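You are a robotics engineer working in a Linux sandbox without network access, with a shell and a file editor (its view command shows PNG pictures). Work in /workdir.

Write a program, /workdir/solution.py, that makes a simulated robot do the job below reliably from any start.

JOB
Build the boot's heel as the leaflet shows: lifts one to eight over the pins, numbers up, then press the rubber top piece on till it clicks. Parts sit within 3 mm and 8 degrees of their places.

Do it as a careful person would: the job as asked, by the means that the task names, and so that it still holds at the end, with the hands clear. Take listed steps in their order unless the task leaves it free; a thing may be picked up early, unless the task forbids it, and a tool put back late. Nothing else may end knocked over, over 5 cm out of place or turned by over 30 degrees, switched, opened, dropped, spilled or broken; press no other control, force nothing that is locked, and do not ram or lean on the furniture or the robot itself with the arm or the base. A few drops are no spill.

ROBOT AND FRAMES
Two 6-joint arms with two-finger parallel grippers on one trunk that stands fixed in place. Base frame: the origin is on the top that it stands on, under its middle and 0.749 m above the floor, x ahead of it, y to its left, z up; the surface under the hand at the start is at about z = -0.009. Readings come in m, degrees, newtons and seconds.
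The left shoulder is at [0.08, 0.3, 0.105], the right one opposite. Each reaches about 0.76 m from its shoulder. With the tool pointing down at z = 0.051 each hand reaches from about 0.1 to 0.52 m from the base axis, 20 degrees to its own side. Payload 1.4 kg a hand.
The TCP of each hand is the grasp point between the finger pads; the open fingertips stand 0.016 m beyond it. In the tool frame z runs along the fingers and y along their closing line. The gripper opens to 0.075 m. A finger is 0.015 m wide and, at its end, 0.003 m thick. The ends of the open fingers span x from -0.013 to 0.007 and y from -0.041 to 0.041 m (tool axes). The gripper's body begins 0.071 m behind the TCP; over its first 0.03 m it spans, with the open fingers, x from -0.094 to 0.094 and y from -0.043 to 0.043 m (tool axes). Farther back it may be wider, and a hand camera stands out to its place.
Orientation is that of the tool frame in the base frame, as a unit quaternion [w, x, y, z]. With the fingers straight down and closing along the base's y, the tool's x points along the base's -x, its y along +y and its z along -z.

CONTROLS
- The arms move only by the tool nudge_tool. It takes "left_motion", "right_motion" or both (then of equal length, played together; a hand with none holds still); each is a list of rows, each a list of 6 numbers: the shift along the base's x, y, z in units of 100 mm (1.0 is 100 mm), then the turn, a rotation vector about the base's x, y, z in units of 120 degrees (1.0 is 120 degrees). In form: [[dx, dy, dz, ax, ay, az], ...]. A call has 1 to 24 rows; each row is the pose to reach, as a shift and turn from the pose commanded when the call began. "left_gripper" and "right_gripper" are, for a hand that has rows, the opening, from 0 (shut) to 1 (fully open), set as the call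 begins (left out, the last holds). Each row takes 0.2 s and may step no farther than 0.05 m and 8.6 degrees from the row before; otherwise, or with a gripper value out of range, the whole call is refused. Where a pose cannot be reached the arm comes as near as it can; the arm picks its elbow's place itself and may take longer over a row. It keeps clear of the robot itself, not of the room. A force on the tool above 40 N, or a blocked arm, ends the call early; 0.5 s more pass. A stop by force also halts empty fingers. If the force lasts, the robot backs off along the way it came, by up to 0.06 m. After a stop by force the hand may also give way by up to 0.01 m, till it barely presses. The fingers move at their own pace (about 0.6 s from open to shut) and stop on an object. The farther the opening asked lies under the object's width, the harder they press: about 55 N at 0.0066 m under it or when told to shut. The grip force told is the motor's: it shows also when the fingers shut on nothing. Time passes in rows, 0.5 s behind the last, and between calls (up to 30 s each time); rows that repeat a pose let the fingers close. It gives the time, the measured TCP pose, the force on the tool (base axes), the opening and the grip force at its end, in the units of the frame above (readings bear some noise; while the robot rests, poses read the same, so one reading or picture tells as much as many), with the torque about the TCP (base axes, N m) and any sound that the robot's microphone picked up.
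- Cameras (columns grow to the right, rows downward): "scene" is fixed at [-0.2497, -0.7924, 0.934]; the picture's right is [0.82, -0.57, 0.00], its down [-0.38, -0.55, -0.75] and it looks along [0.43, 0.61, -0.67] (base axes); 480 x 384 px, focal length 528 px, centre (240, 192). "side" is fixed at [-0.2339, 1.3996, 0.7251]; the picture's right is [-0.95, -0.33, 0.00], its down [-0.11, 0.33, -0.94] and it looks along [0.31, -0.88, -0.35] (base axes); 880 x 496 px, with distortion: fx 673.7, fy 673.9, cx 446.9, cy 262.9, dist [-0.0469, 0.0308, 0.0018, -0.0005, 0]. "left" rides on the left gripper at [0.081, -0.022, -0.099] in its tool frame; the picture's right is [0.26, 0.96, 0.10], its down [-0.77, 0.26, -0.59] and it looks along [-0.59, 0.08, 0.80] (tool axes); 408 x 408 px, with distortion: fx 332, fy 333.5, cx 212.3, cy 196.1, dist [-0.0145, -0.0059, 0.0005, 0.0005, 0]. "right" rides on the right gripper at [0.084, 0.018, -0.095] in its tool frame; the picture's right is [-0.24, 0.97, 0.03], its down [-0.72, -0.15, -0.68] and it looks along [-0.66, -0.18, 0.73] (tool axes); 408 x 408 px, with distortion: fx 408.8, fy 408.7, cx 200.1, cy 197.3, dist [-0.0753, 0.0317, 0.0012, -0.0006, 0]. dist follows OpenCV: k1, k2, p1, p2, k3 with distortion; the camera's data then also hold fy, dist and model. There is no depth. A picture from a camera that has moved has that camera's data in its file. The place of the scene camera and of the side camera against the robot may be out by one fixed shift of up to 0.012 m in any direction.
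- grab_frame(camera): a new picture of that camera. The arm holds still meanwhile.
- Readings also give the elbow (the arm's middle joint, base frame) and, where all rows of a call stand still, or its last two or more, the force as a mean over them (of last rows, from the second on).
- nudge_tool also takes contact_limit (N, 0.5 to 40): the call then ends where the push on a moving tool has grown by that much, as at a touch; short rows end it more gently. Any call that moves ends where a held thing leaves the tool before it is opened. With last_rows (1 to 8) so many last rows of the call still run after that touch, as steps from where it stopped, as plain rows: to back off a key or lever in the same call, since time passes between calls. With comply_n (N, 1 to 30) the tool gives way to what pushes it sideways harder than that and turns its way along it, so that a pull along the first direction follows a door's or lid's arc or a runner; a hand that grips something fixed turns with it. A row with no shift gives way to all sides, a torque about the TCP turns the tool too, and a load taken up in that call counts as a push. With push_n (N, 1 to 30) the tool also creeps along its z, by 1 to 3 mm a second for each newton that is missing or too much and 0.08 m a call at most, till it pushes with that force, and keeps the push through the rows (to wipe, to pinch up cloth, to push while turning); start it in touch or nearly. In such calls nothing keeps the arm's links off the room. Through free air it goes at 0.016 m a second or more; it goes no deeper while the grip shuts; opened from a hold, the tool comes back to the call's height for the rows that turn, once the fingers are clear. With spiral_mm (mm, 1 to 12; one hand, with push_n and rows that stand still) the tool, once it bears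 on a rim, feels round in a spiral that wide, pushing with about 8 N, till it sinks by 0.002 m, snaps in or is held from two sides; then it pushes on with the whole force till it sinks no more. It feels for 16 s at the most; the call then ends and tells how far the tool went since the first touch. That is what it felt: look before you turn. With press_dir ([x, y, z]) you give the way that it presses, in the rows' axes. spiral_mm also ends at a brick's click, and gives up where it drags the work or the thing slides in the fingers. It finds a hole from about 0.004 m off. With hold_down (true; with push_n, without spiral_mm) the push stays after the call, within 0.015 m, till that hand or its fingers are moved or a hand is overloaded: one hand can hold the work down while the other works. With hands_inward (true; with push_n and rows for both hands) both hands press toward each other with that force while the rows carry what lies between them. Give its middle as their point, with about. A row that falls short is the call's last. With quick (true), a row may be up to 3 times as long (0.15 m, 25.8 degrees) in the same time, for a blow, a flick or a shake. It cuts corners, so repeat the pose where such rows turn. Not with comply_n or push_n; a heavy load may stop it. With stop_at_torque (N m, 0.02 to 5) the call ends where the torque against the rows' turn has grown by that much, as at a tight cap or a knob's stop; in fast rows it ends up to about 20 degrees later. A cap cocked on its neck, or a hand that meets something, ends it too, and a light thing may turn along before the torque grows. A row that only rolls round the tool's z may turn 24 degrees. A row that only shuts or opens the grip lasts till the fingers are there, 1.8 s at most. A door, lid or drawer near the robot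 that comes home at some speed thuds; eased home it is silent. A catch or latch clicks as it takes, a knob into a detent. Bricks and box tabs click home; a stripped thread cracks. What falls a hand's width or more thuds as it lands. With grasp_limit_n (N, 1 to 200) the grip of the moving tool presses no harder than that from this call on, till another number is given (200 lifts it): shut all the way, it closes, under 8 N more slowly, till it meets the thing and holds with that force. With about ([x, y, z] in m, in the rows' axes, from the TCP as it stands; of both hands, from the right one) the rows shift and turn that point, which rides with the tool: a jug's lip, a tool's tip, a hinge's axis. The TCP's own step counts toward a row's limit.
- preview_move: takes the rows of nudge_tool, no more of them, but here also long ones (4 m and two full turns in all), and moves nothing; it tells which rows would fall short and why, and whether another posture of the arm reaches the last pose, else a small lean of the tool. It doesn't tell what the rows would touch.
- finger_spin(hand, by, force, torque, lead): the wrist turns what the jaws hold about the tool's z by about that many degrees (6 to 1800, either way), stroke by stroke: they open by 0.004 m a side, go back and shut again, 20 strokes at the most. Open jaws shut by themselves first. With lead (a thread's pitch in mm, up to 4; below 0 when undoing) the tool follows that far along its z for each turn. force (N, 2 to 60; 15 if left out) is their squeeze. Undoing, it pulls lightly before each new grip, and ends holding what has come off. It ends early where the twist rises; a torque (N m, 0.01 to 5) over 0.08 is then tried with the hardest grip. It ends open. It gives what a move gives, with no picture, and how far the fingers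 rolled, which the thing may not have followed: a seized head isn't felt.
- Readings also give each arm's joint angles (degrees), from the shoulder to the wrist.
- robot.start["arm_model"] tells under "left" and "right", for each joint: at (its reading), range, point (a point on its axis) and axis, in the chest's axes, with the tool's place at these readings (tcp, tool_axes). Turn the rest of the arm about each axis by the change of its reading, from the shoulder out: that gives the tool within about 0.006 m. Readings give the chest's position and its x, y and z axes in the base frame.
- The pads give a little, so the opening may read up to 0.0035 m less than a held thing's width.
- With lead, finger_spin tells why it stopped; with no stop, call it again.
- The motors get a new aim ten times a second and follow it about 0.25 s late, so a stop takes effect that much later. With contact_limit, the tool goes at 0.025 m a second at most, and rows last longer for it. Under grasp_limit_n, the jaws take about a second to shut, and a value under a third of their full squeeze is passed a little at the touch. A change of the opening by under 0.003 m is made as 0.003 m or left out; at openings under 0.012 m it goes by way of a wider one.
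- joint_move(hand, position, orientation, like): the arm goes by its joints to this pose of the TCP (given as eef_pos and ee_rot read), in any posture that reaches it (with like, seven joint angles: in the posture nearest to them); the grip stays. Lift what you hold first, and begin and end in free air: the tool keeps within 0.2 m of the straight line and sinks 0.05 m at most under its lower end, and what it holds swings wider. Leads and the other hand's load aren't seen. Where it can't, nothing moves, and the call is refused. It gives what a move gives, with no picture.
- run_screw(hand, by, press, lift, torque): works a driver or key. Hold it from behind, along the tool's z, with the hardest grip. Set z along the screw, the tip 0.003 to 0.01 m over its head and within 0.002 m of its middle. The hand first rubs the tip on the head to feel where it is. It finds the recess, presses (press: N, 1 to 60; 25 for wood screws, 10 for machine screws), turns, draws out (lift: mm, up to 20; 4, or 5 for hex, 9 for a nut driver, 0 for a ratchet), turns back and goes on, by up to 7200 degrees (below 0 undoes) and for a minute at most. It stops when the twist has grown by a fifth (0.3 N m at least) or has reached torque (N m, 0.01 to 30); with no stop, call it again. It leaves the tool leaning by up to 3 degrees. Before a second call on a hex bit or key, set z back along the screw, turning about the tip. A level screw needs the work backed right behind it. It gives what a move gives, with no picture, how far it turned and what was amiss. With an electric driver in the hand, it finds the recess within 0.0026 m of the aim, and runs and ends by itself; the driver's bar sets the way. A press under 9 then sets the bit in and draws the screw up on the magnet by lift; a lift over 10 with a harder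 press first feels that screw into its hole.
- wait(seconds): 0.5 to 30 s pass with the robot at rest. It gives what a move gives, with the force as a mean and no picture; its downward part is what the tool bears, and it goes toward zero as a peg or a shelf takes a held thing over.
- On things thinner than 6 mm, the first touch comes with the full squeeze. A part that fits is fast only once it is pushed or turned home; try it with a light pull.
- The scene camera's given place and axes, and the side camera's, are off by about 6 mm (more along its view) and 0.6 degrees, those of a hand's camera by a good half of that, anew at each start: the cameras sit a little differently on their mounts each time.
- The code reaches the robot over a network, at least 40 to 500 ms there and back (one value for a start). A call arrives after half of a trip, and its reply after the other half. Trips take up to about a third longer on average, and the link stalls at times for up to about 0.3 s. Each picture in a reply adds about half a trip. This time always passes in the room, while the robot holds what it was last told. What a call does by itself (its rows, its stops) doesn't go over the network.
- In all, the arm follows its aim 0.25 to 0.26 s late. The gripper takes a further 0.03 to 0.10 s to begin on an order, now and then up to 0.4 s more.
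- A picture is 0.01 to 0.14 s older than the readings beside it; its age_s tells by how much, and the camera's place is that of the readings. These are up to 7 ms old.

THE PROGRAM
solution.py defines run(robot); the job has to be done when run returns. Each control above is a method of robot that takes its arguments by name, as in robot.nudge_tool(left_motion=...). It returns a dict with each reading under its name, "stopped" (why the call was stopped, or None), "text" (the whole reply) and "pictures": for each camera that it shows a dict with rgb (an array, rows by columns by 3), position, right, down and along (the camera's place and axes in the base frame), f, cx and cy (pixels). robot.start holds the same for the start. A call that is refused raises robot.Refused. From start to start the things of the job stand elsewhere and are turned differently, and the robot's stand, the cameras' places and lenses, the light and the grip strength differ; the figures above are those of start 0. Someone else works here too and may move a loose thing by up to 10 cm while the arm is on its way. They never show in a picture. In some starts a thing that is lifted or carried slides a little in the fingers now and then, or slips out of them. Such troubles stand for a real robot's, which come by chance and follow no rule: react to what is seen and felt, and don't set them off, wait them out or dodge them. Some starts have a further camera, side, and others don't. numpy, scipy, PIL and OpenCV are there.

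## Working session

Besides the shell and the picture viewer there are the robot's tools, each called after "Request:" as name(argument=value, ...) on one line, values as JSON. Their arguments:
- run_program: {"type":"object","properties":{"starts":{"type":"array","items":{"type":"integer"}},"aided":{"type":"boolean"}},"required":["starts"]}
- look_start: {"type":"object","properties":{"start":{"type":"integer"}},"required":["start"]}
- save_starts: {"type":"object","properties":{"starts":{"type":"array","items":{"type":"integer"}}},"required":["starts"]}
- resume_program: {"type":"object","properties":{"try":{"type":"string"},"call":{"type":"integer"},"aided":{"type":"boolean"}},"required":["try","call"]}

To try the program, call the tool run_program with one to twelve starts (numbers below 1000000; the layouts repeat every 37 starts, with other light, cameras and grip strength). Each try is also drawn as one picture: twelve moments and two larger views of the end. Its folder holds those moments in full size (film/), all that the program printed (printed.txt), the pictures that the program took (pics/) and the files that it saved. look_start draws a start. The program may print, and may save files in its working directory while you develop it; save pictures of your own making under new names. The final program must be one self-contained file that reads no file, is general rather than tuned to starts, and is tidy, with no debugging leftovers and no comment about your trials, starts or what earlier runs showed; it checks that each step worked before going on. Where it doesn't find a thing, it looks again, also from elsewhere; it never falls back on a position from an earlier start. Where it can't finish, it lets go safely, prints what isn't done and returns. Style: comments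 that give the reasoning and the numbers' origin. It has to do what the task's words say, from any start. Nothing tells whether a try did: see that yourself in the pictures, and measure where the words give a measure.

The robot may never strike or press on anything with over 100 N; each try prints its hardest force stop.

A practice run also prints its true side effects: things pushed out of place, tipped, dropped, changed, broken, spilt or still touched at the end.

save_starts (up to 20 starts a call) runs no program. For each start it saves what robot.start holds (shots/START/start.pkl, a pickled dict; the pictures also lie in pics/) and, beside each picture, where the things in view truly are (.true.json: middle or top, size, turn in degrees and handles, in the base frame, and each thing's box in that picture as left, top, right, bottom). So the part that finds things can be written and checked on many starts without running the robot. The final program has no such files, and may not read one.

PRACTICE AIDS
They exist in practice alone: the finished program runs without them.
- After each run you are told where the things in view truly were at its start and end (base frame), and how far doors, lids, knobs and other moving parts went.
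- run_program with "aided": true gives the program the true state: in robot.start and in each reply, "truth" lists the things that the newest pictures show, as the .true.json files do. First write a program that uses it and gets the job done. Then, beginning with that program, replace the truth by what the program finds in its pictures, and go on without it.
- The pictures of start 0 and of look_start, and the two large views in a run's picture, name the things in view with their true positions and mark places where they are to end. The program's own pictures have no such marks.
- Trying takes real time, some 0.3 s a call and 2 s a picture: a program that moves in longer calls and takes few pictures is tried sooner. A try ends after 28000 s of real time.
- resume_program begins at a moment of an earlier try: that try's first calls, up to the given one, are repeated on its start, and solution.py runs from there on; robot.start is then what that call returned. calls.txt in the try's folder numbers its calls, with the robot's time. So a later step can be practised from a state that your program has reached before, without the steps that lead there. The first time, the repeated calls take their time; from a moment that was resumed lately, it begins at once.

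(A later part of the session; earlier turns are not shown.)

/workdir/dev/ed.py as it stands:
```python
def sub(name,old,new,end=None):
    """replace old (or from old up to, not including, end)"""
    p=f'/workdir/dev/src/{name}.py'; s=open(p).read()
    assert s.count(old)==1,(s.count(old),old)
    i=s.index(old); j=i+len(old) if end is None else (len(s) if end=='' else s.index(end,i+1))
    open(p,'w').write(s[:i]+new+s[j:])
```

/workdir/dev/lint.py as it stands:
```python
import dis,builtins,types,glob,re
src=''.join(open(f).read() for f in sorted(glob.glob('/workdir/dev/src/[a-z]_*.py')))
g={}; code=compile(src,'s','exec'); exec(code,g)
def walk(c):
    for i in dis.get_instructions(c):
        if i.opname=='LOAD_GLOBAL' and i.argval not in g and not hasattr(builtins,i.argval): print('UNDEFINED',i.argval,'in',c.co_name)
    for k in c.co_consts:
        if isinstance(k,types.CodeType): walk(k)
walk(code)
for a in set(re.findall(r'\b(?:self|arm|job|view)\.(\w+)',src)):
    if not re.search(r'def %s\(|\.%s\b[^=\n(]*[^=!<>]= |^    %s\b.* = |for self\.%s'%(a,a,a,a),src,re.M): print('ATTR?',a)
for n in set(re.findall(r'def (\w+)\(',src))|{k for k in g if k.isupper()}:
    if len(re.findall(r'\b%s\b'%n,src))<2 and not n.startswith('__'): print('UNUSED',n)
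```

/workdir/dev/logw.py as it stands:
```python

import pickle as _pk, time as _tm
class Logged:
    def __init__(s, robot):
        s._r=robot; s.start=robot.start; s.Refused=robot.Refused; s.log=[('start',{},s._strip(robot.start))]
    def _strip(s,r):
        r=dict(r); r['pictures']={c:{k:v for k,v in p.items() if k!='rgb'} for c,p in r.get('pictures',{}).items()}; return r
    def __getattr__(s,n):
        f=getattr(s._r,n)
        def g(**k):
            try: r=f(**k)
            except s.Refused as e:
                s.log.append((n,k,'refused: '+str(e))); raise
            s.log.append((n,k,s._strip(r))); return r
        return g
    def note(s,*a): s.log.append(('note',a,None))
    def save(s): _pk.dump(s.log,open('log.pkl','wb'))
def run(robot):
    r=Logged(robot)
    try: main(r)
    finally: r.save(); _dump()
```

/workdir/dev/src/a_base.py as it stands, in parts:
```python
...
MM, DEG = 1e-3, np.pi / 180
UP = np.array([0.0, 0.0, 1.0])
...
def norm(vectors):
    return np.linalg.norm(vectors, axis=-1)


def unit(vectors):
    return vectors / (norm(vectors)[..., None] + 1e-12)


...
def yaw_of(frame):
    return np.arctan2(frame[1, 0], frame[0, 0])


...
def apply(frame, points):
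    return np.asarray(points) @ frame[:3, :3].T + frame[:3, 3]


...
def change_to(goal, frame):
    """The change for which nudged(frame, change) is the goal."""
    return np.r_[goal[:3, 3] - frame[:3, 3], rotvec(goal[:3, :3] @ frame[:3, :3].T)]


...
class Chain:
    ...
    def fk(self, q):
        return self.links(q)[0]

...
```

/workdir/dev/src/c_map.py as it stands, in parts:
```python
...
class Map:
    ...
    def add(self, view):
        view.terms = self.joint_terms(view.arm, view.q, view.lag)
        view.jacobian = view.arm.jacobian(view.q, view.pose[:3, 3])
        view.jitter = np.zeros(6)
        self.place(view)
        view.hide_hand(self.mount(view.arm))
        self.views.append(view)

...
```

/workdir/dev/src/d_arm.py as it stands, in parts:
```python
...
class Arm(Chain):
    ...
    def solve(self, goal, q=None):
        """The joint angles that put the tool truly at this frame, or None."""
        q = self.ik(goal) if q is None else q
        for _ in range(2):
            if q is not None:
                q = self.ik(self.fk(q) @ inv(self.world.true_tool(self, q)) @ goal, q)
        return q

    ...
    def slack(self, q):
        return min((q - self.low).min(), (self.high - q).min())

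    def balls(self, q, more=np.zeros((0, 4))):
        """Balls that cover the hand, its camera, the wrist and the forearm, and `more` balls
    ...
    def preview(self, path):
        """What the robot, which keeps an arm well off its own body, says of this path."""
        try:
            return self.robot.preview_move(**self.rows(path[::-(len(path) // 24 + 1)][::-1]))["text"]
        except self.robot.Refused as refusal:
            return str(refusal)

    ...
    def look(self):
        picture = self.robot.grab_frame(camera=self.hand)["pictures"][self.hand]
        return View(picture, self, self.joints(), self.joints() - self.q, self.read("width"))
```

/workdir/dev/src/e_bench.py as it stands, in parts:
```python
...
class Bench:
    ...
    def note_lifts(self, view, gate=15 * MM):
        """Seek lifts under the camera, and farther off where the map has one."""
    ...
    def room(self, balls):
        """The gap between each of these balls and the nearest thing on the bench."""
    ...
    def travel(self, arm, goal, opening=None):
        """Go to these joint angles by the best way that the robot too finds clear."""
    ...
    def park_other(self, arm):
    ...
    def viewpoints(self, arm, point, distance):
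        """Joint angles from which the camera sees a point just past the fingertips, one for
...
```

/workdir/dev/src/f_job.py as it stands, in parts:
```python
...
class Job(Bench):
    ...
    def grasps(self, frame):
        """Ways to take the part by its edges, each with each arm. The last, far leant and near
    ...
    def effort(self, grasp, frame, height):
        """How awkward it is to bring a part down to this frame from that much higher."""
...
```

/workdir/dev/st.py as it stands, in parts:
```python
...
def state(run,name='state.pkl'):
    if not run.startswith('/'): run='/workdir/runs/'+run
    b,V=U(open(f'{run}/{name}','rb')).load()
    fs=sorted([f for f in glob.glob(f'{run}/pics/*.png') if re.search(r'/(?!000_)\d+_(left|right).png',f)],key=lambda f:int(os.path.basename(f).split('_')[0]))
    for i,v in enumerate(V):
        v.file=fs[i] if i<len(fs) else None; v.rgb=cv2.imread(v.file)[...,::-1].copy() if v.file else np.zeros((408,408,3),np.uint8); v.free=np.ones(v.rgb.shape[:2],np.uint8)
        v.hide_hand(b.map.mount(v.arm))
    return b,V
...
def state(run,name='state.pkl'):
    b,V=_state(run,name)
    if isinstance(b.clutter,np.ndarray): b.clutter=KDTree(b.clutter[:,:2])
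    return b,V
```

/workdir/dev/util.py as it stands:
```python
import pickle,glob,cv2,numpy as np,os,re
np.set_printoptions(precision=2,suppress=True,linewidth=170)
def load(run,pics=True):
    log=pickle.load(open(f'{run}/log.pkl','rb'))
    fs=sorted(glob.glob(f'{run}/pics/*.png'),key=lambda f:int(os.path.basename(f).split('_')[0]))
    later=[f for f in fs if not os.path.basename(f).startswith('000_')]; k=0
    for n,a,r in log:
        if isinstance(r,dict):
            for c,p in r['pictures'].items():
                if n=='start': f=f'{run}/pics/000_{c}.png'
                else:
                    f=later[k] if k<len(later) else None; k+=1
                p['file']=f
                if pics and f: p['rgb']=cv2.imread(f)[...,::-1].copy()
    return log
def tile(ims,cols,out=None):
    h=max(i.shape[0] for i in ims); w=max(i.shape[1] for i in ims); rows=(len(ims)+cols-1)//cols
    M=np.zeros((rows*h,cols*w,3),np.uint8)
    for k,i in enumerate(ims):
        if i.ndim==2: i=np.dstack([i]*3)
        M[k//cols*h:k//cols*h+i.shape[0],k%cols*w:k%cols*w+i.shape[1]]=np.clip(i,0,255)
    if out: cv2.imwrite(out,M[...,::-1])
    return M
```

```bash
cd /workdir/dev && cat src/c_map.py; cat mk.sh; ls; cat hooks.py 2>/dev/null | head -120
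```

```text
# ---------------------------------------------------------------------------------- the map

class Thing:
    """Something whose frame Map fits. It is taken to lie level at `height` (over the bench, at
    middle size), give or take `leeway` and `tilt`. For a lift on the pins, the height counts
    from the `heel`."""

    def __init__(self, frame, height, leeway=0.3 * MM, tilt=0.1 * DEG, heel=None):
        self.frame, self.height, self.heel = frame, height, heel
        self.leeway, self.tilt = leeway, tilt
        self.upturned = False             # a part's outline is the same from both faces


class Map:
    """A least-squares fit of both arms' errors, the kit's size, the bench's height and the
    things' frames to all sightings so far."""

    # An arm's errors: how large each may be, and what it is on average. Both come from fitting
    # camera poses that were measured on the lifts' holes.
    SPREAD = np.r_[np.array([1, 1, 1, 2.5, 2.5, 2.5]) * DEG,          # the joints' zeros
                   np.array([0.01, 0.3, 0.4, 0.5, 0.5, 0.01]) * DEG,  # sag per lever of the hand
                   np.full(6, 0.08 * DEG),                            # backlash
                   np.full(12, 0.5 * DEG),                            # eccentric encoders
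                   np.full(3, 4 * MM), np.full(3, 0.3 * DEG),         # the camera on the hand
                   np.full(3, 8 * MM), np.full(3, 0.7 * DEG)]         # the arm on the bench
    USUAL = np.r_[np.zeros(6), np.array([0, 0.4, 0.5, 0.55, 0.6, 0]) * DEG,
                  np.array([0.17, 0.05, 0.02, 0.06, 0.02, 0.06]) * DEG, np.zeros(24)]
    JITTER = np.array([0.08, 0.04, 0.04, 0.06, 0.06, 0.06]) * DEG     # what that model leaves over
    SIZE = len(SPREAD)

    def __init__(self):
        self.errors = {hand: self.USUAL.copy() for hand in HANDS}
        self.scale, self.bench = 1.0, -5 * MM
        self.views, self.fingertips = [], {}

    def mount(self, arm):
        return nudged(arm.mount, self.errors[arm.hand][30:36])

    @staticmethod
    def joint_terms(arm, q, lag):
        """The matrix that turns an arm's first 30 errors into errors of its joint angles."""
        hand = apply(arm.fk(q), [-0.03, 0, -0.1])
        lever = -arm.jacobian(q, hand)[2] / [1, 0.3, 0.3, 0.1, 0.1, 0.1]
        lever[2] -= 0.9                   # the elbow's usual load counts as part of its zero
        swing = q - np.radians([0, 0, 90, 75, 90, 0])
        terms = np.ones(6), lever, np.clip(lag / (0.4 * DEG), -1, 1), np.sin(swing), np.cos(swing) - 1
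        return np.hstack([np.diag(term) for term in terms])

    def true_tool(self, arm, q, lag=np.zeros(6), terms=None):
        errors = self.errors[arm.hand]
        terms = self.joint_terms(arm, q, lag) if terms is None else terms
        foot = pose(place=arm.points[0])
        return nudged(foot, errors[36:]) @ inv(foot) @ arm.fk(q + terms @ errors[:30])

    def add(self, view):
        view.terms = self.joint_terms(view.arm, view.q, view.lag)
        view.jacobian = view.arm.jacobian(view.q, view.pose[:3, 3])
        view.jitter = np.zeros(6)
        self.place(view)
        view.hide_hand(self.mount(view.arm))
        self.views.append(view)

    def place(self, view):
        view.tool = self.true_tool(view.arm, view.q + view.jitter, terms=view.terms)
        view.pose = view.tool @ self.mount(view.arm)

    def fit(self, rounds=3, tolerance=3.0):
        """Gauss-Newton; residuals beyond `tolerance` sigmas count less and less."""
        views = [view for view in self.views if view.sightings]
        things = list(dict.fromkeys(thing for view in views for thing, _ in view.sightings))
        first = {"left": 2, "right": 2 + self.SIZE}
        first.update({thing: 2 + 2 * self.SIZE + 6 * i for i, thing in enumerate(things)})
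        count = 2 + 2 * self.SIZE + 6 * len(things)
        for _ in range(rounds):
            rows = self.prior_rows(things, first, count)
            normal, jitters = rows.T @ rows, []
            for view in views:
                rows, own = self.view_rows(view, first, count, tolerance)
                jitters.append(np.linalg.solve(own.T @ own, own.T @ rows))
                normal += rows.T @ (rows - own @ jitters[-1])     # the view's jitter drops out
            step = np.r_[-np.linalg.solve(normal[:-1, :-1], normal[:-1, -1]), 1]
            self.scale, self.bench = self.scale + step[0], self.bench + step[1]
            for hand in HANDS:
                self.errors[hand] += step[first[hand]:][:self.SIZE]
            for thing in things:
                thing.frame = nudged(thing.frame, step[first[thing]:][:6])
            for view, jitter in zip(views, jitters):
                view.jitter -= jitter @ step
                self.place(view)
        for view in self.views:
            if not view.sightings:
                self.place(view)

    def prior_rows(self, things, first, count):
        """What is known beforehand, as rows of gradients with the residual in the last column."""
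        rows = np.c_[np.eye(count), np.zeros(count)]
        rows[0, -1], rows[1, -1] = self.scale - 1, self.bench + 5 * MM
        spread = np.r_[0.03, 8 * MM, self.SPREAD, self.SPREAD,
                       np.tile([0.05, 0.05, 0.05, 1, 1, 1], len(things))]
        tips = []
        for hand in HANDS:
            rows[first[hand]:first[hand] + self.SIZE, -1] = self.errors[hand] - self.USUAL
        for hand, (view, sighting) in self.fingertips.items():
            mount = self.mount(view.arm)
            miss, gradient, places = sighting.misfit(view, np.eye(4), 1, mount)
            tips.append(np.c_[np.zeros((len(miss), count)), miss])
            tips[-1][:, first[hand] + 30:][:, :6] = -by_change(gradient, places, mount[:3, 3])
        for thing in things:
            z = first[thing] + 2
            if thing.heel:                # the holes leave 0.8 mm of play round the pins
                own = slice(z - 2, z + 4)
                rows[own, first[thing.heel]:][:, :6], rows[z, 0] = -np.eye(6), -thing.height
                rows[own, -1] = change_to(thing.frame, raised(thing.heel.frame, thing.height * self.scale))
                spread[own] = 0.4 * MM, 0.4 * MM, thing.leeway, 0.2 * DEG, 0.2 * DEG, 2.5 * DEG
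            else:
                rows[z, :2] = -thing.height, -1
                rows[z, -1] = thing.frame[2, 3] - self.bench - thing.height * self.scale
                rows[z + 1:z + 3, -1] = np.cross(UP, thing.frame[:3, 2])[:2]
                # The leeway widens where the pictures keep saying that it lies otherwise.
                spread[z:z + 3] = np.hypot([thing.leeway, thing.tilt, thing.tilt],
                                           rows[z:z + 3, -1] / 3)
        return np.vstack([rows / spread[:, None]] + tips)

    def view_rows(self, view, first, count, tolerance):
        """A view's rows as in prior_rows, and their gradients by its own joint jitter."""
        arm, camera = view.arm, view.pose[:3, 3]
        rows = [np.c_[np.zeros((6, count)), view.jitter / self.JITTER]]
        own = [np.diag(1 / self.JITTER)]
        for thing, sighting in view.sightings:
            miss, gradient, places = sighting.misfit(view, thing.frame, self.scale)
            weight = (1 + (miss / tolerance) ** 2) ** -0.5
            miss, gradient = miss * weight, gradient * weight[:, None]
            by_camera = -by_change(gradient, places, camera)
            own.append(by_camera @ view.jacobian)
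            block = np.c_[np.zeros((len(miss), count)), miss]
            block[:, 0] = (gradient * (places - thing.frame[:3, 3])).sum(1) / self.scale
            block[:, first[thing]:][:, :6] = by_change(gradient, places, thing.frame[:3, 3])
            block[:, first[arm.hand]:][:, :self.SIZE] = np.c_[
                own[-1] @ view.terms, by_camera @ np.kron(np.eye(2), view.tool[:3, :3]),
                -by_change(gradient, places, arm.points[0])]
            rows.append(block)
        return np.vstack(rows), np.vstack(own)


#!/bin/bash
# mk.sh [experiment.py]: development build with logging
cd /workdir/dev
{ cat src/[a-z]_*.py | sed 's/^def run(robot)/def main(robot)/'; cat hooks.py; [ -n "$1" ] && cat "$1"; cat logw.py; } > ../solution.py
python3 -m py_compile ../solution.py
python3 lint.py
ba.py
calls.py
e1.py
e2.py
e3.py
ed.py
hand.py
heels.pkl
heels.py
held.py
holes.py
hooks.py
keep.py
kin.py
learn.py
lint.py
loc.py
logw.py
means.pkl
mk.sh
mont.py
mv.py
num.py
off1.py
picks.py
pv.py
res.py
sight.py
src
src_old1
src_old2
st.py
stops.py
sum.py
tops.py
tr.py
util.py
x1.py
x2.py
x3.py
x4.py

import pickle as _pk, sys as _sys, types as _types, copy as _copy, time as _time
np.set_printoptions(precision=1,suppress=True,linewidth=200)
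View.__getstate__=lambda s:{k:v for k,v in vars(s).items() if k not in('rgb','free')}
Arm.__getstate__=lambda s:{k:v for k,v in vars(s).items() if k not in('robot','reply')}
_jobs=[]; _views=[]; _out=open('trace.txt','w')
def _dump(name='state.pkl'):
    m=_types.ModuleType(__name__); m.__dict__.update(globals()); _sys.modules[__name__]=m
    _pk.dump((_jobs[0],_views),open(name,'wb')); _out.flush()
def _p(*a): print(*a,file=_out)
def _wrap(cls,name,after=None,before=None):
    f=getattr(cls,name)
    def g(self,*a,**k):
        pre=before(self,*a,**k) if before else None
        try: r=f(self,*a,**k)
        except Trouble as e:
            if not getattr(e,'told',0): 'it sank' in str(e) or _p('  !!',name,e,'(after v%d)'%(len(_views)-1)); e.told=1
            raise
        if after: after(self,r,pre,*a,**k)
        return r
    setattr(cls,name,g)
def _i(v): return np.round(v).astype(int)
def _c(c): return '%s %s'%(c[:3]/MM,_i(c[3:]/DEG))
def _a(s,v,pre): v.index=len(_views); _views.append(v)
_wrap(Arm,'look',_a)
_wrap(Job,'__init__',lambda s,r,pre,*a:_jobs.append(s))
def _a(s,r,pre,*a,**k):
    h=[l for l in s.reply['text'].split('\n') if l.startswith('heard')]
    if h: _p('  ',h,'t',s.reply['time_s'],'F',_i(s.read('wrist_force')))
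_wrap(Arm,'send',_a)
def _a(s,r,pre,*a,**k): _p('  PRESS',a,k,(s.where()[:3,3]-pre)/MM,s.clicked)
_wrap(Arm,'press',_a,lambda s,*a,**k:s.where()[:3,3])
def _a(s,r,pre):
    g,rest=r; s.G=g.tool; f=s.parts[s.number].frame
    _p(s.number,g.arm.hand,round(np.arctan2(-g.tool[0,1],g.tool[1,1])/DEG),round(np.arcsin(-g.tool[2,0])/DEG),'op %.1f'%(g.opening/MM),'at',_i((f[:3,3]-UP*s.map.bench)/MM),'tilt %.0f'%(tilt_of(f)/DEG),'UPTURNED'*int(s.parts[s.number].upturned),'REST %s'%_i(rest[:3,3]/MM) if rest is not None else '','t %d cpu %d'%(max(a.reply['time_s'] for a in s.arms),_time.process_time()))
_wrap(Job,'plan',_a)
def _a(s,v,pre):
    v.held=s.held; v.number=s.number; f=v.tool@s.held; h=change_to(inv(s.heel.frame)@f,np.eye(4))
    w=_copy.copy(v); w.rgb=v.rgb; w.free=v.free.copy(); w.hide_hand(s.map.mount(s.arm),PAD_HULL)
    _p('  v%d'%v.index,'held',_c(change_to(s.held,inv(s.G))),'sup %.2f'%outline_support(w,f,s.map.scale,s.number),'w %.1f'%(v.width/MM),'d %.1f'%(grip_depth(s.held)/MM),'heel '+_c(h) if norm(h[:2])<0.03 else '','F',_i(s.arm.read('wrist_force')))
_wrap(Job,'see_held',_a)
def _a(s,r,pre,*a):
    v=_views[-1]; v.held=inv(v.tool)@s.place_of(s.number); v.number=s.number; _p('  v%d'%v.index,'home',r)
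_fn=find_number
def find_number(v,f,sc,n,*a):
    r=_fn(v,f,sc,n,*a); _p('  v%d'%v.index,'number',n,'%.2f'%r[0],r[1][:2]/MM); return r
_wrap(Job,'is_on_pins',lambda s,r,pre:_p('  threaded',r))
_wrap(Job,'lies_home',_a)
_wrap(Job,'search',lambda s,r,pre,*a:_p('  search -> v%d'%_views[-1].index))
for _n in ('take','thread','lay_down','line_up','recover','press_on'): _wrap(Job,_n)
def _a(s,r,pre):
    _dump('state0.pkl'); o=[]
    for v in _views:
        for t,g in v.sightings:
            if t is s.heel: o.append(int((abs(g.misfit(v,t.frame,s.map.scale)[0])<1.5).sum()))
    _p('  pins',o,'parts',sorted(s.parts),'scale %.3f'%s.map.scale)
_wrap(Job,'measure_heel',_a)
for _n in ('travel','plan'): _wrap(Job,_n)

def _a(s,r,pre,path):
    if len(path)>1 and 'every row' not in r: _p('  preview',r[:200])
_wrap(Arm,'preview',_a)
```

```bash
cd /workdir/dev && cat ../runs/020_start*/trace.txt | grep preview | sed 's/row [0-9]*/row N/g; s/[0-9.]* m and/# m and/; s/[0-9.]* degrees/# degrees/' | sort | uniq -c | sort -rn | head; python -c "
import pickle
s=pickle.load(open('../shots/0/start.pkl','rb'))
print(s['arm_model']['right']['range'])"
```

```text
    240   preview right hand would fall short: row N (row N: joint 4 at its end (1 is at the shoulder); short by # m and # degrees; another posture of the arm reaches the last pose)
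[[-148.0, 173.0], [-88.0, 118.0], [0.0, 0.0], [2.0, 175.0], [-88.0, 88.0], [2.0, 178.0], [-118.0, 118.0]]
```

```bash
cd /workdir/dev && cat keep.py | head -30; ls ../runs/019_start*; cat ed.py; cat sum.py; cat logw.py
```

```text
from st import *
O=pickle.load(open('/workdir/runs/019_start26/prev.pkl','rb')); b,V=_state('019_start26') if '_state' in globals() else state('019_start26')
A={a.hand:a for a in b.arms}; D=[]
for h,qs,fr,r in O:
    m=re.search(r'short: row (\d+)',r['text']); k=int(m.group(1))-1 if m else 16
    if m and "robot's body" not in r['text']: print(r['text'][:300]); continue
    D.append((h,qs,fr,k))
if __name__=='__main__':
    im=np.full((1400,900,3),255,np.uint8); P=lambda p:(int(250+p[0]*1500),int(700-p[1]*1300*1500/1300*0.9))
    P=lambda p:(int(250+p[0]*1350),int(700-p[1]*1350))
    for h,qs,fr,k in D:
        f=fr[min(k,15)]; col=(0,160,0) if k==16 else (255,0,0) if k==0 else (0,0,255)
        cv2.circle(im,P(f[:3,3]),3,col,-1); cv2.line(im,P(f[:3,3]),P(apply(f,[-0.044,0,-0.125])),col,1)
        if 0<k<16: cv2.putText(im,'%d'%(f[2,3]/MM),P(f[:3,3]),0,0.4,(0,0,0),1)
    for a in b.arms: cv2.circle(im,P(a.points[0]),8,(0,0,0),2)
    cv2.circle(im,P([0,0]),8,(0,0,0),2); tile([im],1,'/tmp/o.png')
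    a=A['left']; print(apply(inv(a.tool),a.points)/MM, a.mount[:3,3]/MM)
calls.txt
film
film.png
log.pkl
pics
prev.pkl
printed.txt
solution.py
state.pkl
trace.txt
def sub(name,old,new,end=None):
    """replace old (or from old up to, not including, end)"""
    p=f'/workdir/dev/src/{name}.py'; s=open(p).read()
    assert s.count(old)==1,(s.count(old),old)
    i=s.index(old); j=i+len(old) if end is None else (len(s) if end=='' else s.index(end,i+1))
    open(p,'w').write(s[:i]+new+s[j:])
"""one line per part"""
import sys,glob,re
for d in sorted(glob.glob('/workdir/runs/%s_start*'%sys.argv[1]),key=lambda d:int(d.split('start')[1])):
    out=''
    try: L=open(d+'/trace.txt').read().split('\n')
    except OSError: continue
    for l in L:
        w=l.split()
        if not w: continue
        if l[0]!=' ': out+=' | %s%s%s/%s%s '%(w[0],w[1][0].upper(),w[2],w[3],('r' if 'REST' in l else '')+'U'*('UPTURNED' in l))
        elif w[0]=='threaded': out+='T' if w[1]=='True' else 'x'
        elif w[0]=='PRESS': out+='s' if 'spiral' in l else 'P'
        elif 'heard' in l: out+='<%s %s>'%(l.split("heard: ")[1].split("'")[0],l.split()[-1][:-1])
        elif w[0]=='!!': out+='!(%s)'%' '.join(w[2:]).replace('after ','').replace('stopped in row ','')[-60:]
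        elif w[0]=='preview': out+='~'
        elif w[0]=='search': out+='?'+w[-1]
        elif w[1]=='home' and w[2]=='False': out+='[nohome %s]'%w[0]
        elif w[1]=='number' and float(w[3])<0.9: out+='[n%s %s]'%(w[3],w[0])
    print(d.split('start')[1],out)

import pickle as _pk, time as _tm
class Logged:
    def __init__(s, robot):
        s._r=robot; s.start=robot.start; s.Refused=robot.Refused; s.log=[('start',{},s._strip(robot.start))]
    def _strip(s,r):
        r=dict(r); r['pictures']={c:{k:v for k,v in p.items() if k!='rgb'} for c,p in r.get('pictures',{}).items()}; return r
    def __getattr__(s,n):
        f=getattr(s._r,n)
        def g(**k):
            try: r=f(**k)
            except s.Refused as e:
                s.log.append((n,k,'refused: '+str(e))); raise
            s.log.append((n,k,s._strip(r))); return r
        return g
    def note(s,*a): s.log.append(('note',a,None))
    def save(s): _pk.dump(s.log,open('log.pkl','wb'))
def run(robot):
    r=Logged(robot)
    try: main(r)
    finally: r.save(); _dump()
```

```bash
cd /workdir/dev && python - <<'E'
import pickle,re,collections
O=pickle.load(open('/workdir/runs/019_start26/prev.pkl','rb'))
c=collections.Counter(re.sub(r'-?[0-9.]+','#',r['text'])[:230] for h,qs,fr,r in O)
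for k,v in c.most_common(12): print(v,k)
print(O[0][3].keys())
E
python - <<'E'
import sys; sys.path.insert(0,'/workdir/dev')
from ed import sub
sub('d_arm','''        """The argument for nudge_tool that runs through these joint angles."""
        rows = np.array([change_to(self.fk(q), self.fk(self.q)) for q in path])
''','''        """The argument for nudge_tool that runs through these joint angles."""
        rows = np.array([change_to(self.fk(q), self.fk(self.q)) for q in path])
        for last, turn in zip(rows[:, 3:], rows[1:, 3:]):
            if norm(turn - last) > np.pi:                 # past half a turn, keep turning on
                turn -= 2 * np.pi * unit(turn)
''')
sub('e_bench','if "fall short" not in arm.preview(path):','if "would meet" not in arm.preview(path):')
sub('f_job','''            for q in self.viewpoints(arm, apply(self.heel.frame, 30 * MM * UP), 0.21):
                self.park_other(arm)
                self.travel(arm, q)
                views.append(arm.look())
                self.map.add(views[-1])
                self.note_lifts(views[-1], 30 * MM)
''','''            for q in self.viewpoints(arm, apply(self.heel.frame, 30 * MM * UP), 0.21):
                with contextlib.suppress(Trouble):
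                    self.park_other(arm)
                    self.travel(arm, q)
                    views.append(arm.look())
                    self.map.add(views[-1])
                    self.note_lifts(views[-1], 30 * MM)
''')
E
./mk.sh
```

```text
191 every row is in reach
26 left hand would fall short: row #, #, #, #, #, #, #, #, #, #, #, #, #, #, #, # (row #: the arm would meet the robot's body; short by # m and # degrees; no clear posture reaches the last pose from here)
24 left hand would fall short: row #, #, #, #, #, #, #, #, #, #, #, #, #, #, #, # (row #: the arm would meet the robot's body; short by # m and # degrees; no clear posture reaches the last pose from here; it does with the tool turned
24 right hand would fall short: row #, #, #, #, #, #, #, #, #, #, #, #, #, #, #, # (row #: the arm would meet the robot's body; short by # m and # degrees; no clear posture reaches the last pose from here)
17 right hand would fall short: row #, #, #, #, #, #, #, #, #, #, #, #, #, #, #, # (row #: the arm would meet the robot's body; short by # m and # degrees; no clear posture reaches the last pose from here; it does with the tool turne
8 right hand would fall short: row #, #, #, #, #, #, #, #, #, #, #, #, #, #, #, # (row #: the arm would meet the robot's body; short by # m and # degrees; another posture of the arm reaches the last pose)
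7 right hand would fall short: row #, #, #, #, #, #, #, #, #, #, #, # (row #: the arm would meet the robot's body; short by # m and # degrees; no clear posture reaches the last pose from here; it does with the tool turned by [#, #, 
6 left hand would fall short: row #, #, #, #, #, #, #, #, #, #, #, #, #, #, #, # (row #: the arm would meet the robot's body; short by # m and # degrees; another posture of the arm reaches the last pose)
6 right hand would fall short: row #, #, #, #, #, #, #, #, #, #, #, # (row #: the arm would meet the robot's body; short by # m and # degrees; no clear posture reaches the last pose from here)
5 left hand would fall short: row #, #, #, #, #, #, #, #, #, #, #, # (row #: the arm would meet the robot's body; short by # m and # degrees; no clear posture reaches the last pose from here; it does with the tool turned by [#, #, #
5 left hand would fall short: row #, #, #, #, #, #, #, #, #, # (row #: the arm would meet the robot's body; short by # m and # degrees; no clear posture reaches the last pose from here; it does with the tool turned by [#, #, #] degr
5 left hand would fall short: row #, #, #, #, #, #, #, #, #, #, #, # (row #: the arm would meet the robot's body; short by # m and # degrees; no clear posture reaches the last pose from here)
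dict_keys(['stopped', 'text', 'every row is in reach'])
UNUSED tilt_of
```

Request:
run_program(starts=[1,14], aided=true)

```text
start 1: the program ran to its end; ended at 769 s after 593 calls; force stops 0; side effects: none; picture: runs/021_start1/film.png
truly, at the start (base frame, m): heel lift middle [0.268, -0.3, 0.018], turned 129.0 degrees; heel lift middle [0.368, 0.244, 0.018], turned -122.0 degrees; heel lift middle [0.18, -0.389, 0.018], turned -135.0 degrees; heel lift middle [0.177, -0.309, 0.018], turned 107.0 degrees; heel lift middle [0.334, 0.163, 0.018], turned -115.0 degrees; heel lift middle [0.419, 0.127, 0.018], turned -105.0 degrees; heel lift middle [0.443, 0.201, 0.018], turned 55.0 degrees; heel lift middle [0.265, -0.39, 0.018], turned -78.0 degrees; rubber top piece middle [0.163, 0.247, 0.004], turned -55.0 degrees; ribbed board middle [0.389, 0.184, 0.007], turned -110.0 degrees; ribbed board middle [0.22, -0.345, 0.007], turned -88.0 degrees; sneaker middle [0.633, -0.414, 0.047], turned 33.0 degrees; sealed cement tin middle [0.706, 0.231, 0.063], turned -42.0 degrees; heel leaflet middle [0.664, -0.055, 0.127], turned -89.0 degrees
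truly, at the end (base frame, m): heel lift middle [0.285, 0.01, 0.126], turned -91.0 degrees; heel lift middle [0.285, 0.009, 0.132], turned -91.0 degrees; heel lift middle [0.286, 0.008, 0.138], turned -92.0 degrees; heel lift middle [0.286, 0.008, 0.144], turned -90.0 degrees; heel lift middle [0.285, 0.007, 0.149], turned -91.0 degrees; heel lift middle [0.285, 0.006, 0.155], turned -91.0 degrees; heel lift middle [0.285, 0.005, 0.161], turned -91.0 degrees; heel lift middle [0.285, 0.004, 0.167], turned -91.0 degrees; rubber top piece middle [0.285, 0.003, 0.175], turned -90.0 degrees; ribbed board middle [0.233, -0.352, 0.007], turned -100.0 degrees
Part 4: it lies otherwise than before.
Part 8: it lies otherwise than before.
The heel is built: eight lifts, and the top piece has clicked home.

start 14: the program ran to its end; ended at 1021 s after 720 calls; force stops 0; side effects: none; picture: runs/021_start14/film.png
truly, at the start (base frame, m): heel lift middle [0.41, -0.395, 0.019], turned 174.0 degrees; heel lift middle [0.078, 0.085, 0.019], turned 145.0 degrees; heel lift middle [0.199, 0.084, 0.019], turned 121.0 degrees; heel lift middle [0.133, 0.027, 0.019], turned -23.0 degrees; heel lift middle [0.362, -0.286, 0.019], turned -10.0 degrees; heel lift middle [0.44, -0.317, 0.019], turned -35.0 degrees; heel lift middle [0.334, -0.369, 0.019], turned 154.0 degrees; heel lift middle [0.145, 0.149, 0.019], turned -56.0 degrees; rubber top piece middle [0.016, -0.171, 0.003], turned 171.0 degrees; ribbed board middle [0.383, -0.342, 0.008], turned -24.0 degrees; sealed cement tin middle [0.333, 0.487, 0.059], turned 86.0 degrees; heel leaflet middle [0.514, 0.142, 0.134], turned -46.0 degrees; ribbed board middle [0.14, 0.083, 0.008], turned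 -48.0 degrees
truly, at the end (base frame, m): heel lift middle [0.214, -0.021, 0.121], turned -47.0 degrees; heel lift middle [0.215, -0.022, 0.126], turned -48.0 degrees; heel lift middle [0.215, -0.022, 0.132], turned -49.0 degrees; heel lift middle [0.216, -0.023, 0.137], turned -49.0 degrees; heel lift middle [0.216, -0.024, 0.143], turned -47.0 degrees; heel lift middle [0.217, -0.024, 0.148], turned -47.0 degrees; heel lift middle [0.218, -0.025, 0.154], turned -47.0 degrees; heel lift middle [0.217, -0.025, 0.159], turned -46.0 degrees; rubber top piece middle [0.016, -0.171, 0.003], turned 171.0 degrees; sealed cement tin middle [0.347, 0.481, 0.059], turned 88.0 degrees; ribbed board middle [0.383, -0.341, 0.008], turned -25.0 degrees
Part 2: the hand does not get there.
Part 2: the hand does not get there.
Part 2: the arm falls short.
Part 3: the hand does not get there.
Part 3: the hand does not get there.
Stopped at the top piece: no arm can bring it to the heel. Not on the heel: the top piece.
```

```bash
cd /workdir/dev && python sum.py 021; cat ../runs/021_start14/trace.txt | grep -v "held\|number\|home\|threaded" | cut -c1-220; cat st.py
```

```text
1  | 1R180/24 T | 2L0/18 T | 3R180/24 T | 4R180/-6r !(it lies otherwise than before (v56)) | 4R180/24 T | 5L0/24 T | 6L0/24 T | 7L0/24 T | 8R90/30 !(it lies otherwise than before (v89)) | 8R90/30 xT | 9R180/36 xxT<snap 24>PP
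14  | 1R90/18 xT | 2L90/12r  | 2L0/18 !(the hand does not get there (v45)) | 2L90/0r !(the hand does not get there (v46)) | 2L0/30 !(the arm falls short (v48)) | 2L90/18r  | 2L0/18 T | 3L90/12r  | 3L0/18 !(the hand does not get there (v66)) | 3L90/0r !(the hand does not get there (v67)) | 3L0/30 T | 4L0/18 T | 5R90/18 T | 6R90/18 T | 7R90/18 T | 8R90/18 T!(no arm can bring it to the heel (v110))
  pins [66, 62, 56, 34] parts [1, 2, 3, 4, 5, 6, 7, 8, 9] scale 0.964
1 right 90 18 op 55.0 at [ 416 -390   22] tilt 0   t 147 cpu 9
2 left 90 12 op 53.3 at [82 89 21] tilt 0  REST [250 550   2] t 226 cpu 13
2 left 0 18 op 50.9 at [250 551   4] tilt 0   t 291 cpu 16
  !! take the hand does not get there (after v45)
2 left 90 0 op 53.3 at [251 551   4] tilt 0  REST [251 551   2] t 314 cpu 19
  !! take the hand does not get there (after v46)
2 left 0 30 op 50.9 at [251 551   4] tilt 0   t 338 cpu 21
  !! send the arm falls short (after v48)
2 left 90 18 op 53.3 at [251 551   4] tilt 0  REST [150 600   2] t 380 cpu 26
2 left 0 18 op 50.9 at [150 601   5] tilt 0   t 436 cpu 29
3 left 90 12 op 51.8 at [205  89  22] tilt 0  REST [250 550   2] t 521 cpu 33
3 left 0 18 op 48.9 at [249 551   4] tilt 0   t 577 cpu 36
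  !! take the hand does not get there (after v66)
3 left 90 0 op 51.7 at [249 550   4] tilt 0  REST [249 550   2] t 599 cpu 38
  !! take the hand does not get there (after v67)
3 left 0 30 op 48.9 at [249 551   4] tilt 0   t 622 cpu 40
4 left 0 18 op 47.0 at [145  27  22] tilt 0   t 690 cpu 42
5 right 90 18 op 48.6 at [ 375 -286   21] tilt 0   t 766 cpu 45
6 right 90 18 op 47.1 at [ 453 -317   21] tilt 0   t 830 cpu 49
7 right 90 18 op 45.5 at [ 344 -368   22] tilt 0   t 882 cpu 51
8 right 90 18 op 44.0 at [155 149  21] tilt 0   t 936 cpu 54
  !! plan no arm can bring it to the heel (after v110)
import sys,time,json,glob
exec(''.join(open(f).read() for f in sorted(glob.glob('/workdir/dev/src/[a-z]_*.py'))))
from util import *
def mk(cls,d):
    o=cls.__new__(cls); o.__dict__.update(d); return o
class U(pickle.Unpickler):
    def find_class(s,m,n): return globals()[n] if m in('<run_path>','__main__') else super().find_class(m,n)
def state(run,name='state.pkl'):
    if not run.startswith('/'): run='/workdir/runs/'+run
    b,V=U(open(f'{run}/{name}','rb')).load()
    fs=sorted([f for f in glob.glob(f'{run}/pics/*.png') if re.search(r'/(?!000_)\d+_(left|right).png',f)],key=lambda f:int(os.path.basename(f).split('_')[0]))
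    for i,v in enumerate(V):
        v.file=fs[i] if i<len(fs) else None; v.rgb=cv2.imread(v.file)[...,::-1].copy() if v.file else np.zeros((408,408,3),np.uint8); v.free=np.ones(v.rgb.shape[:2],np.uint8)
        v.hide_hand(b.map.mount(v.arm))
    return b,V
def truth(s):
    T=json.load(open(f'/workdir/shots/{s%37}/pics/000_scene.true.json'))['things']
    return [t for t in T if t['name']=='heel lift'],{t['name']:t for t in T}
def crop(v,point,half,zoom,marks=()):
    c=v.project(point); A=np.array([[-zoom,0,zoom*(c[0]+half)],[0,-zoom,zoom*(c[1]+half)]],float)
    im=cv2.warpAffine(v.rgb,A,(int(2*half*zoom),)*2,flags=cv2.INTER_CUBIC)
    for px,col in marks:
        for p in np.reshape(px,(-1,2)): cv2.circle(im,tuple((np.clip(A@np.r_[p,1],-999,9999)*16).round().astype(int).tolist()),20,col,-1,cv2.LINE_AA,4)
    cv2.putText(im,str(getattr(v,'index','')),(3,14),0,0.5,(255,255,0),1)
    return im
_state=state
def state(run,name='state.pkl'):
    b,V=_state(run,name)
    if isinstance(b.clutter,np.ndarray): b.clutter=KDTree(b.clutter[:,:2])
    return b,V
```

View /workdir/runs/021_start14/film.png

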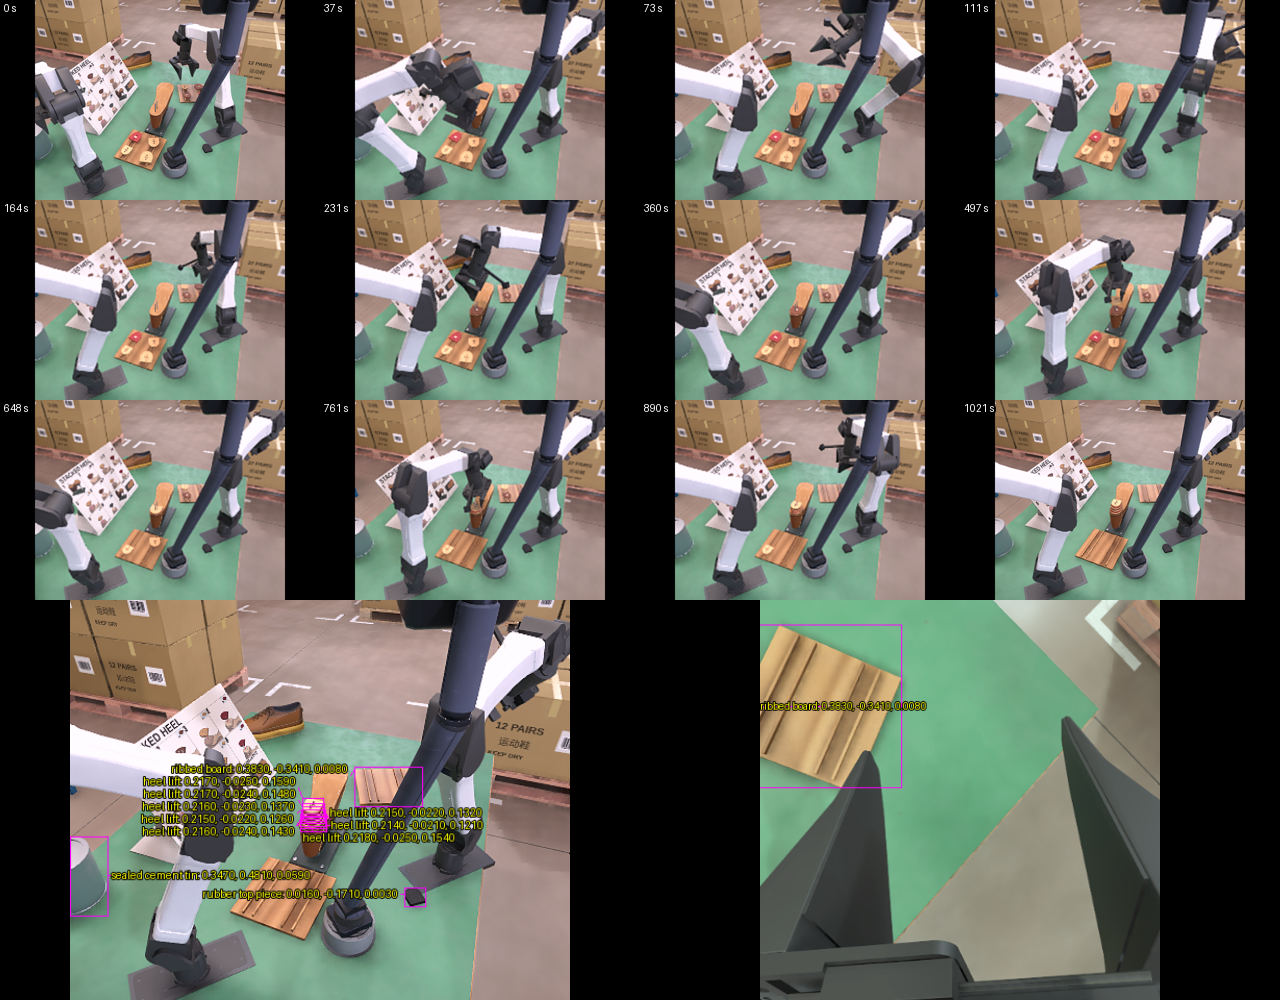

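```bash
cd /workdir/dev && export OMP_NUM_THREADS=1 && cat > t1.py <<'E'
from st import *
b,V=state('021_start14')
L=pickle.load(open('../runs/021_start14/log.pkl','rb'))
P=[(i,l) for i,l in enumerate(L) if l[0]=='preview_move']
b.number=9; f=b.parts[9].frame; print(f[:3,3], yaw_of(f)/DEG, b.arms[1].points[0], b.map.bench)
for g in b.grasps(f):
    if g.arm.hand=='right':
        q=g.arm.solve(f@g.tool)
        if q is None: continue
        r=b.room(g.arm.balls(q))
        if g.arm.slack(q)>-5*DEG: print(round(np.arctan2(-g.tool[0,1],g.tool[1,1])/DEG),round(np.arcsin(-g.tool[2,0])/DEG),np.round(q/DEG),'room',round(r.min()/MM),r.argmin(),round(b.effort(g,f,b.HOVER),1))
for i,l in P[-8:]: print(i,len(list(l[1].values())[0]),l[2]['text'])
E
python t1.py; cat util.py | head -40; cat ../shots/14/pics/000_scene.true.json | python -c "
import json,sys
for t in json.load(sys.stdin)['things']:
    if t['name']!='heel lift': print(t)"
```

```text
[ 0.02 -0.17  0.  ] 170.04801358623698 [ 0.06 -0.3   0.06] -0.00261022632859745
0 -24 [134.   1. 140.  63. 105. -32.] room 16 9 2.1
0 -18 [131.  -5. 142.  61. 103. -36.] room 22 9 2.0
0 -12 [128. -11. 145.  59.  99. -40.] room 23 7 2.1
0 -6 [123. -17. 147.  58.  95. -45.] room 18 7 2.3
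0 0 [118. -22. 149.  57.  91. -50.] room 14 7 2.8
0 6 [112. -27. 151.  57.  86. -56.] room 11 7 4.0
0 12 [105. -30. 152.  58.  80. -62.] room 8 7 15.1
0 18 [ 97. -33. 153.  59.  74. -70.] room 6 7 inf
0 24 [ 89. -33. 153.  60.  67. -79.] room 5 7 inf
0 30 [ 80. -31. 154.  62.  61. -88.] room 5 7 inf
0 36 [ 72. -28. 154.  65.  55. -99.] room 4 6 inf
0 42 [  64.  -22.  153.   68.   51. -110.] room 1 6 inf
90 -24 [160. -58. 168.  71. 115. -99.] room -51 0 inf
90 -18 [ 144.  -59.  166.   69.  107. -115.] room -46 0 inf
180 -24 [ 53. -18. 155.  59.  69.  63.] room -11 4 inf
180 -18 [ 60. -23. 155.  59.  74.  70.] room -5 4 inf
180 -12 [ 67. -28. 155.  60.  79.  78.] room -6 1 inf
180 -6 [ 75. -30. 155.  61.  85.  86.] room -8 1 inf
180 0 [ 83. -31. 154.  62.  91.  95.] room -8 1 inf
180 6 [ 92. -31. 152.  64.  97. 104.] room -6 1 inf
180 12 [100. -28. 151.  66. 102. 112.] room -5 3 inf
180 18 [108. -24. 149.  68. 107. 121.] room -7 3 inf
-90 -24 [ 93.  10. 130.  67.  86.  13.] room -26 11 inf
-90 -18 [ 94.   3. 134.  64.  87.  14.] room -26 11 inf
-90 -12 [ 95.  -3. 138.  61.  88.  16.] room -16 11 inf
-90 -6 [ 96. -10. 142.  58.  89.  17.] room -2 11 7.1
-90 0 [ 97. -17. 146.  55.  91.  19.] room -1 10 4.1
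-90 6 [ 99. -24. 149.  53.  93.  21.] room 0 10 3.9
-90 12 [102. -32. 153.  52.  95.  23.] room 2 10 3.8
-90 18 [105. -39. 156.  51.  98.  26.] room 4 10 3.4
-90 24 [110. -47. 159.  51. 102.  29.] room 5 10 3.2
-90 30 [116. -55. 162.  52. 108.  34.] room 1 0 4.2
-90 36 [124. -62. 165.  54. 115.  40.] room -11 0 inf
-90 42 [135. -67. 167.  58. 124.  48.] room -23 0 inf
711 1 right hand would fall short: row 1 (row 1: the arm would meet the robot's body; short by 0.025 m and 4.0 degrees; no clear posture reaches the last pose from here; it does with the tool turned by [-17.0, 25.0, -4.0] degrees about the base axes)
712 1 right hand would fall short: row 1 (row 1: the arm would meet the robot's body; short by 0.029 m and 4.0 degrees; no clear posture reaches the last pose from here)
713 1 right hand would fall short: row 1 (row 1: the arm would meet the robot's body; short by 0.036 m and 4.0 degrees; no clear posture reaches the last pose from here)
714 1 right hand would fall short: row 1 (row 1: the arm would meet the robot's body; short by 0.067 m and 8.0 degrees; no clear posture reaches the last pose from here)
715 1 right hand would fall short: row 1 (row 1: the arm would meet the robot's body; short by 0.088 m and 10.0 degrees; no clear posture reaches the last pose from here)
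716 1 right hand would fall short: row 1 (row 1: the arm would meet the robot's body; short by 0.103 m and 12.0 degrees; no clear posture reaches the last pose from here)
717 1 right hand would fall short: row 1 (row 1: the arm would meet the robot's body; short by 0.115 m and 13.0 degrees; no clear posture reaches the last pose from here)
718 18 every row is in reach
import pickle,glob,cv2,numpy as np,os,re
np.set_printoptions(precision=2,suppress=True,linewidth=170)
def load(run,pics=True):
    log=pickle.load(open(f'{run}/log.pkl','rb'))
    fs=sorted(glob.glob(f'{run}/pics/*.png'),key=lambda f:int(os.path.basename(f).split('_')[0]))
    later=[f for f in fs if not os.path.basename(f).startswith('000_')]; k=0
    for n,a,r in log:
        if isinstance(r,dict):
            for c,p in r['pictures'].items():
                if n=='start': f=f'{run}/pics/000_{c}.png'
                else:
                    f=later[k] if k<len(later) else None; k+=1
                p['file']=f
                if pics and f: p['rgb']=cv2.imread(f)[...,::-1].copy()
    return log
def tile(ims,cols,out=None):
    h=max(i.shape[0] for i in ims); w=max(i.shape[1] for i in ims); rows=(len(ims)+cols-1)//cols
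    M=np.zeros((rows*h,cols*w,3),np.uint8)
    for k,i in enumerate(ims):
        if i.ndim==2: i=np.dstack([i]*3)
        M[k//cols*h:k//cols*h+i.shape[0],k%cols*w:k%cols*w+i.shape[1]]=np.clip(i,0,255)
    if out: cv2.imwrite(out,M[...,::-1])
    return M
{'name': 'rubber top piece', 'centre': [0.016, -0.171, 0.003], 'size': [0.042, 0.037, 0.008], 'yaw': 171.0, 'tilt': 0, 'foot_top_z': [-0.001, 0.008], 'box': [321, 276, 341, 294]}
{'name': 'ribbed board', 'centre': [0.383, -0.342, 0.008], 'size': [0.17, 0.172, 0.017], 'yaw': -24.0, 'tilt': 0, 'foot_top_z': [-0.001, 0.016], 'box': [273, 160, 338, 198]}
{'name': 'sealed cement tin', 'centre': [0.333, 0.487, 0.059], 'size': [0.115, 0.115, 0.12], 'yaw': 86.0, 'tilt': 0, 'foot_top_z': [-0.001, 0.12], 'box': [0, 236, 34, 309]}
{'name': 'heel leaflet', 'centre': [0.514, 0.142, 0.134], 'size': [0.427, 0.196, 0.27], 'yaw': -46.0, 'tilt': 0, 'foot_top_z': [-0.001, 0.269], 'box': [51, 80, 198, 261]}
{'name': 'ribbed board', 'centre': [0.14, 0.083, 0.008], 'size': [0.17, 0.172, 0.017], 'yaw': -48.0, 'tilt': 0, 'foot_top_z': [-0.001, 0.016], 'box': [152, 248, 253, 329]}
```

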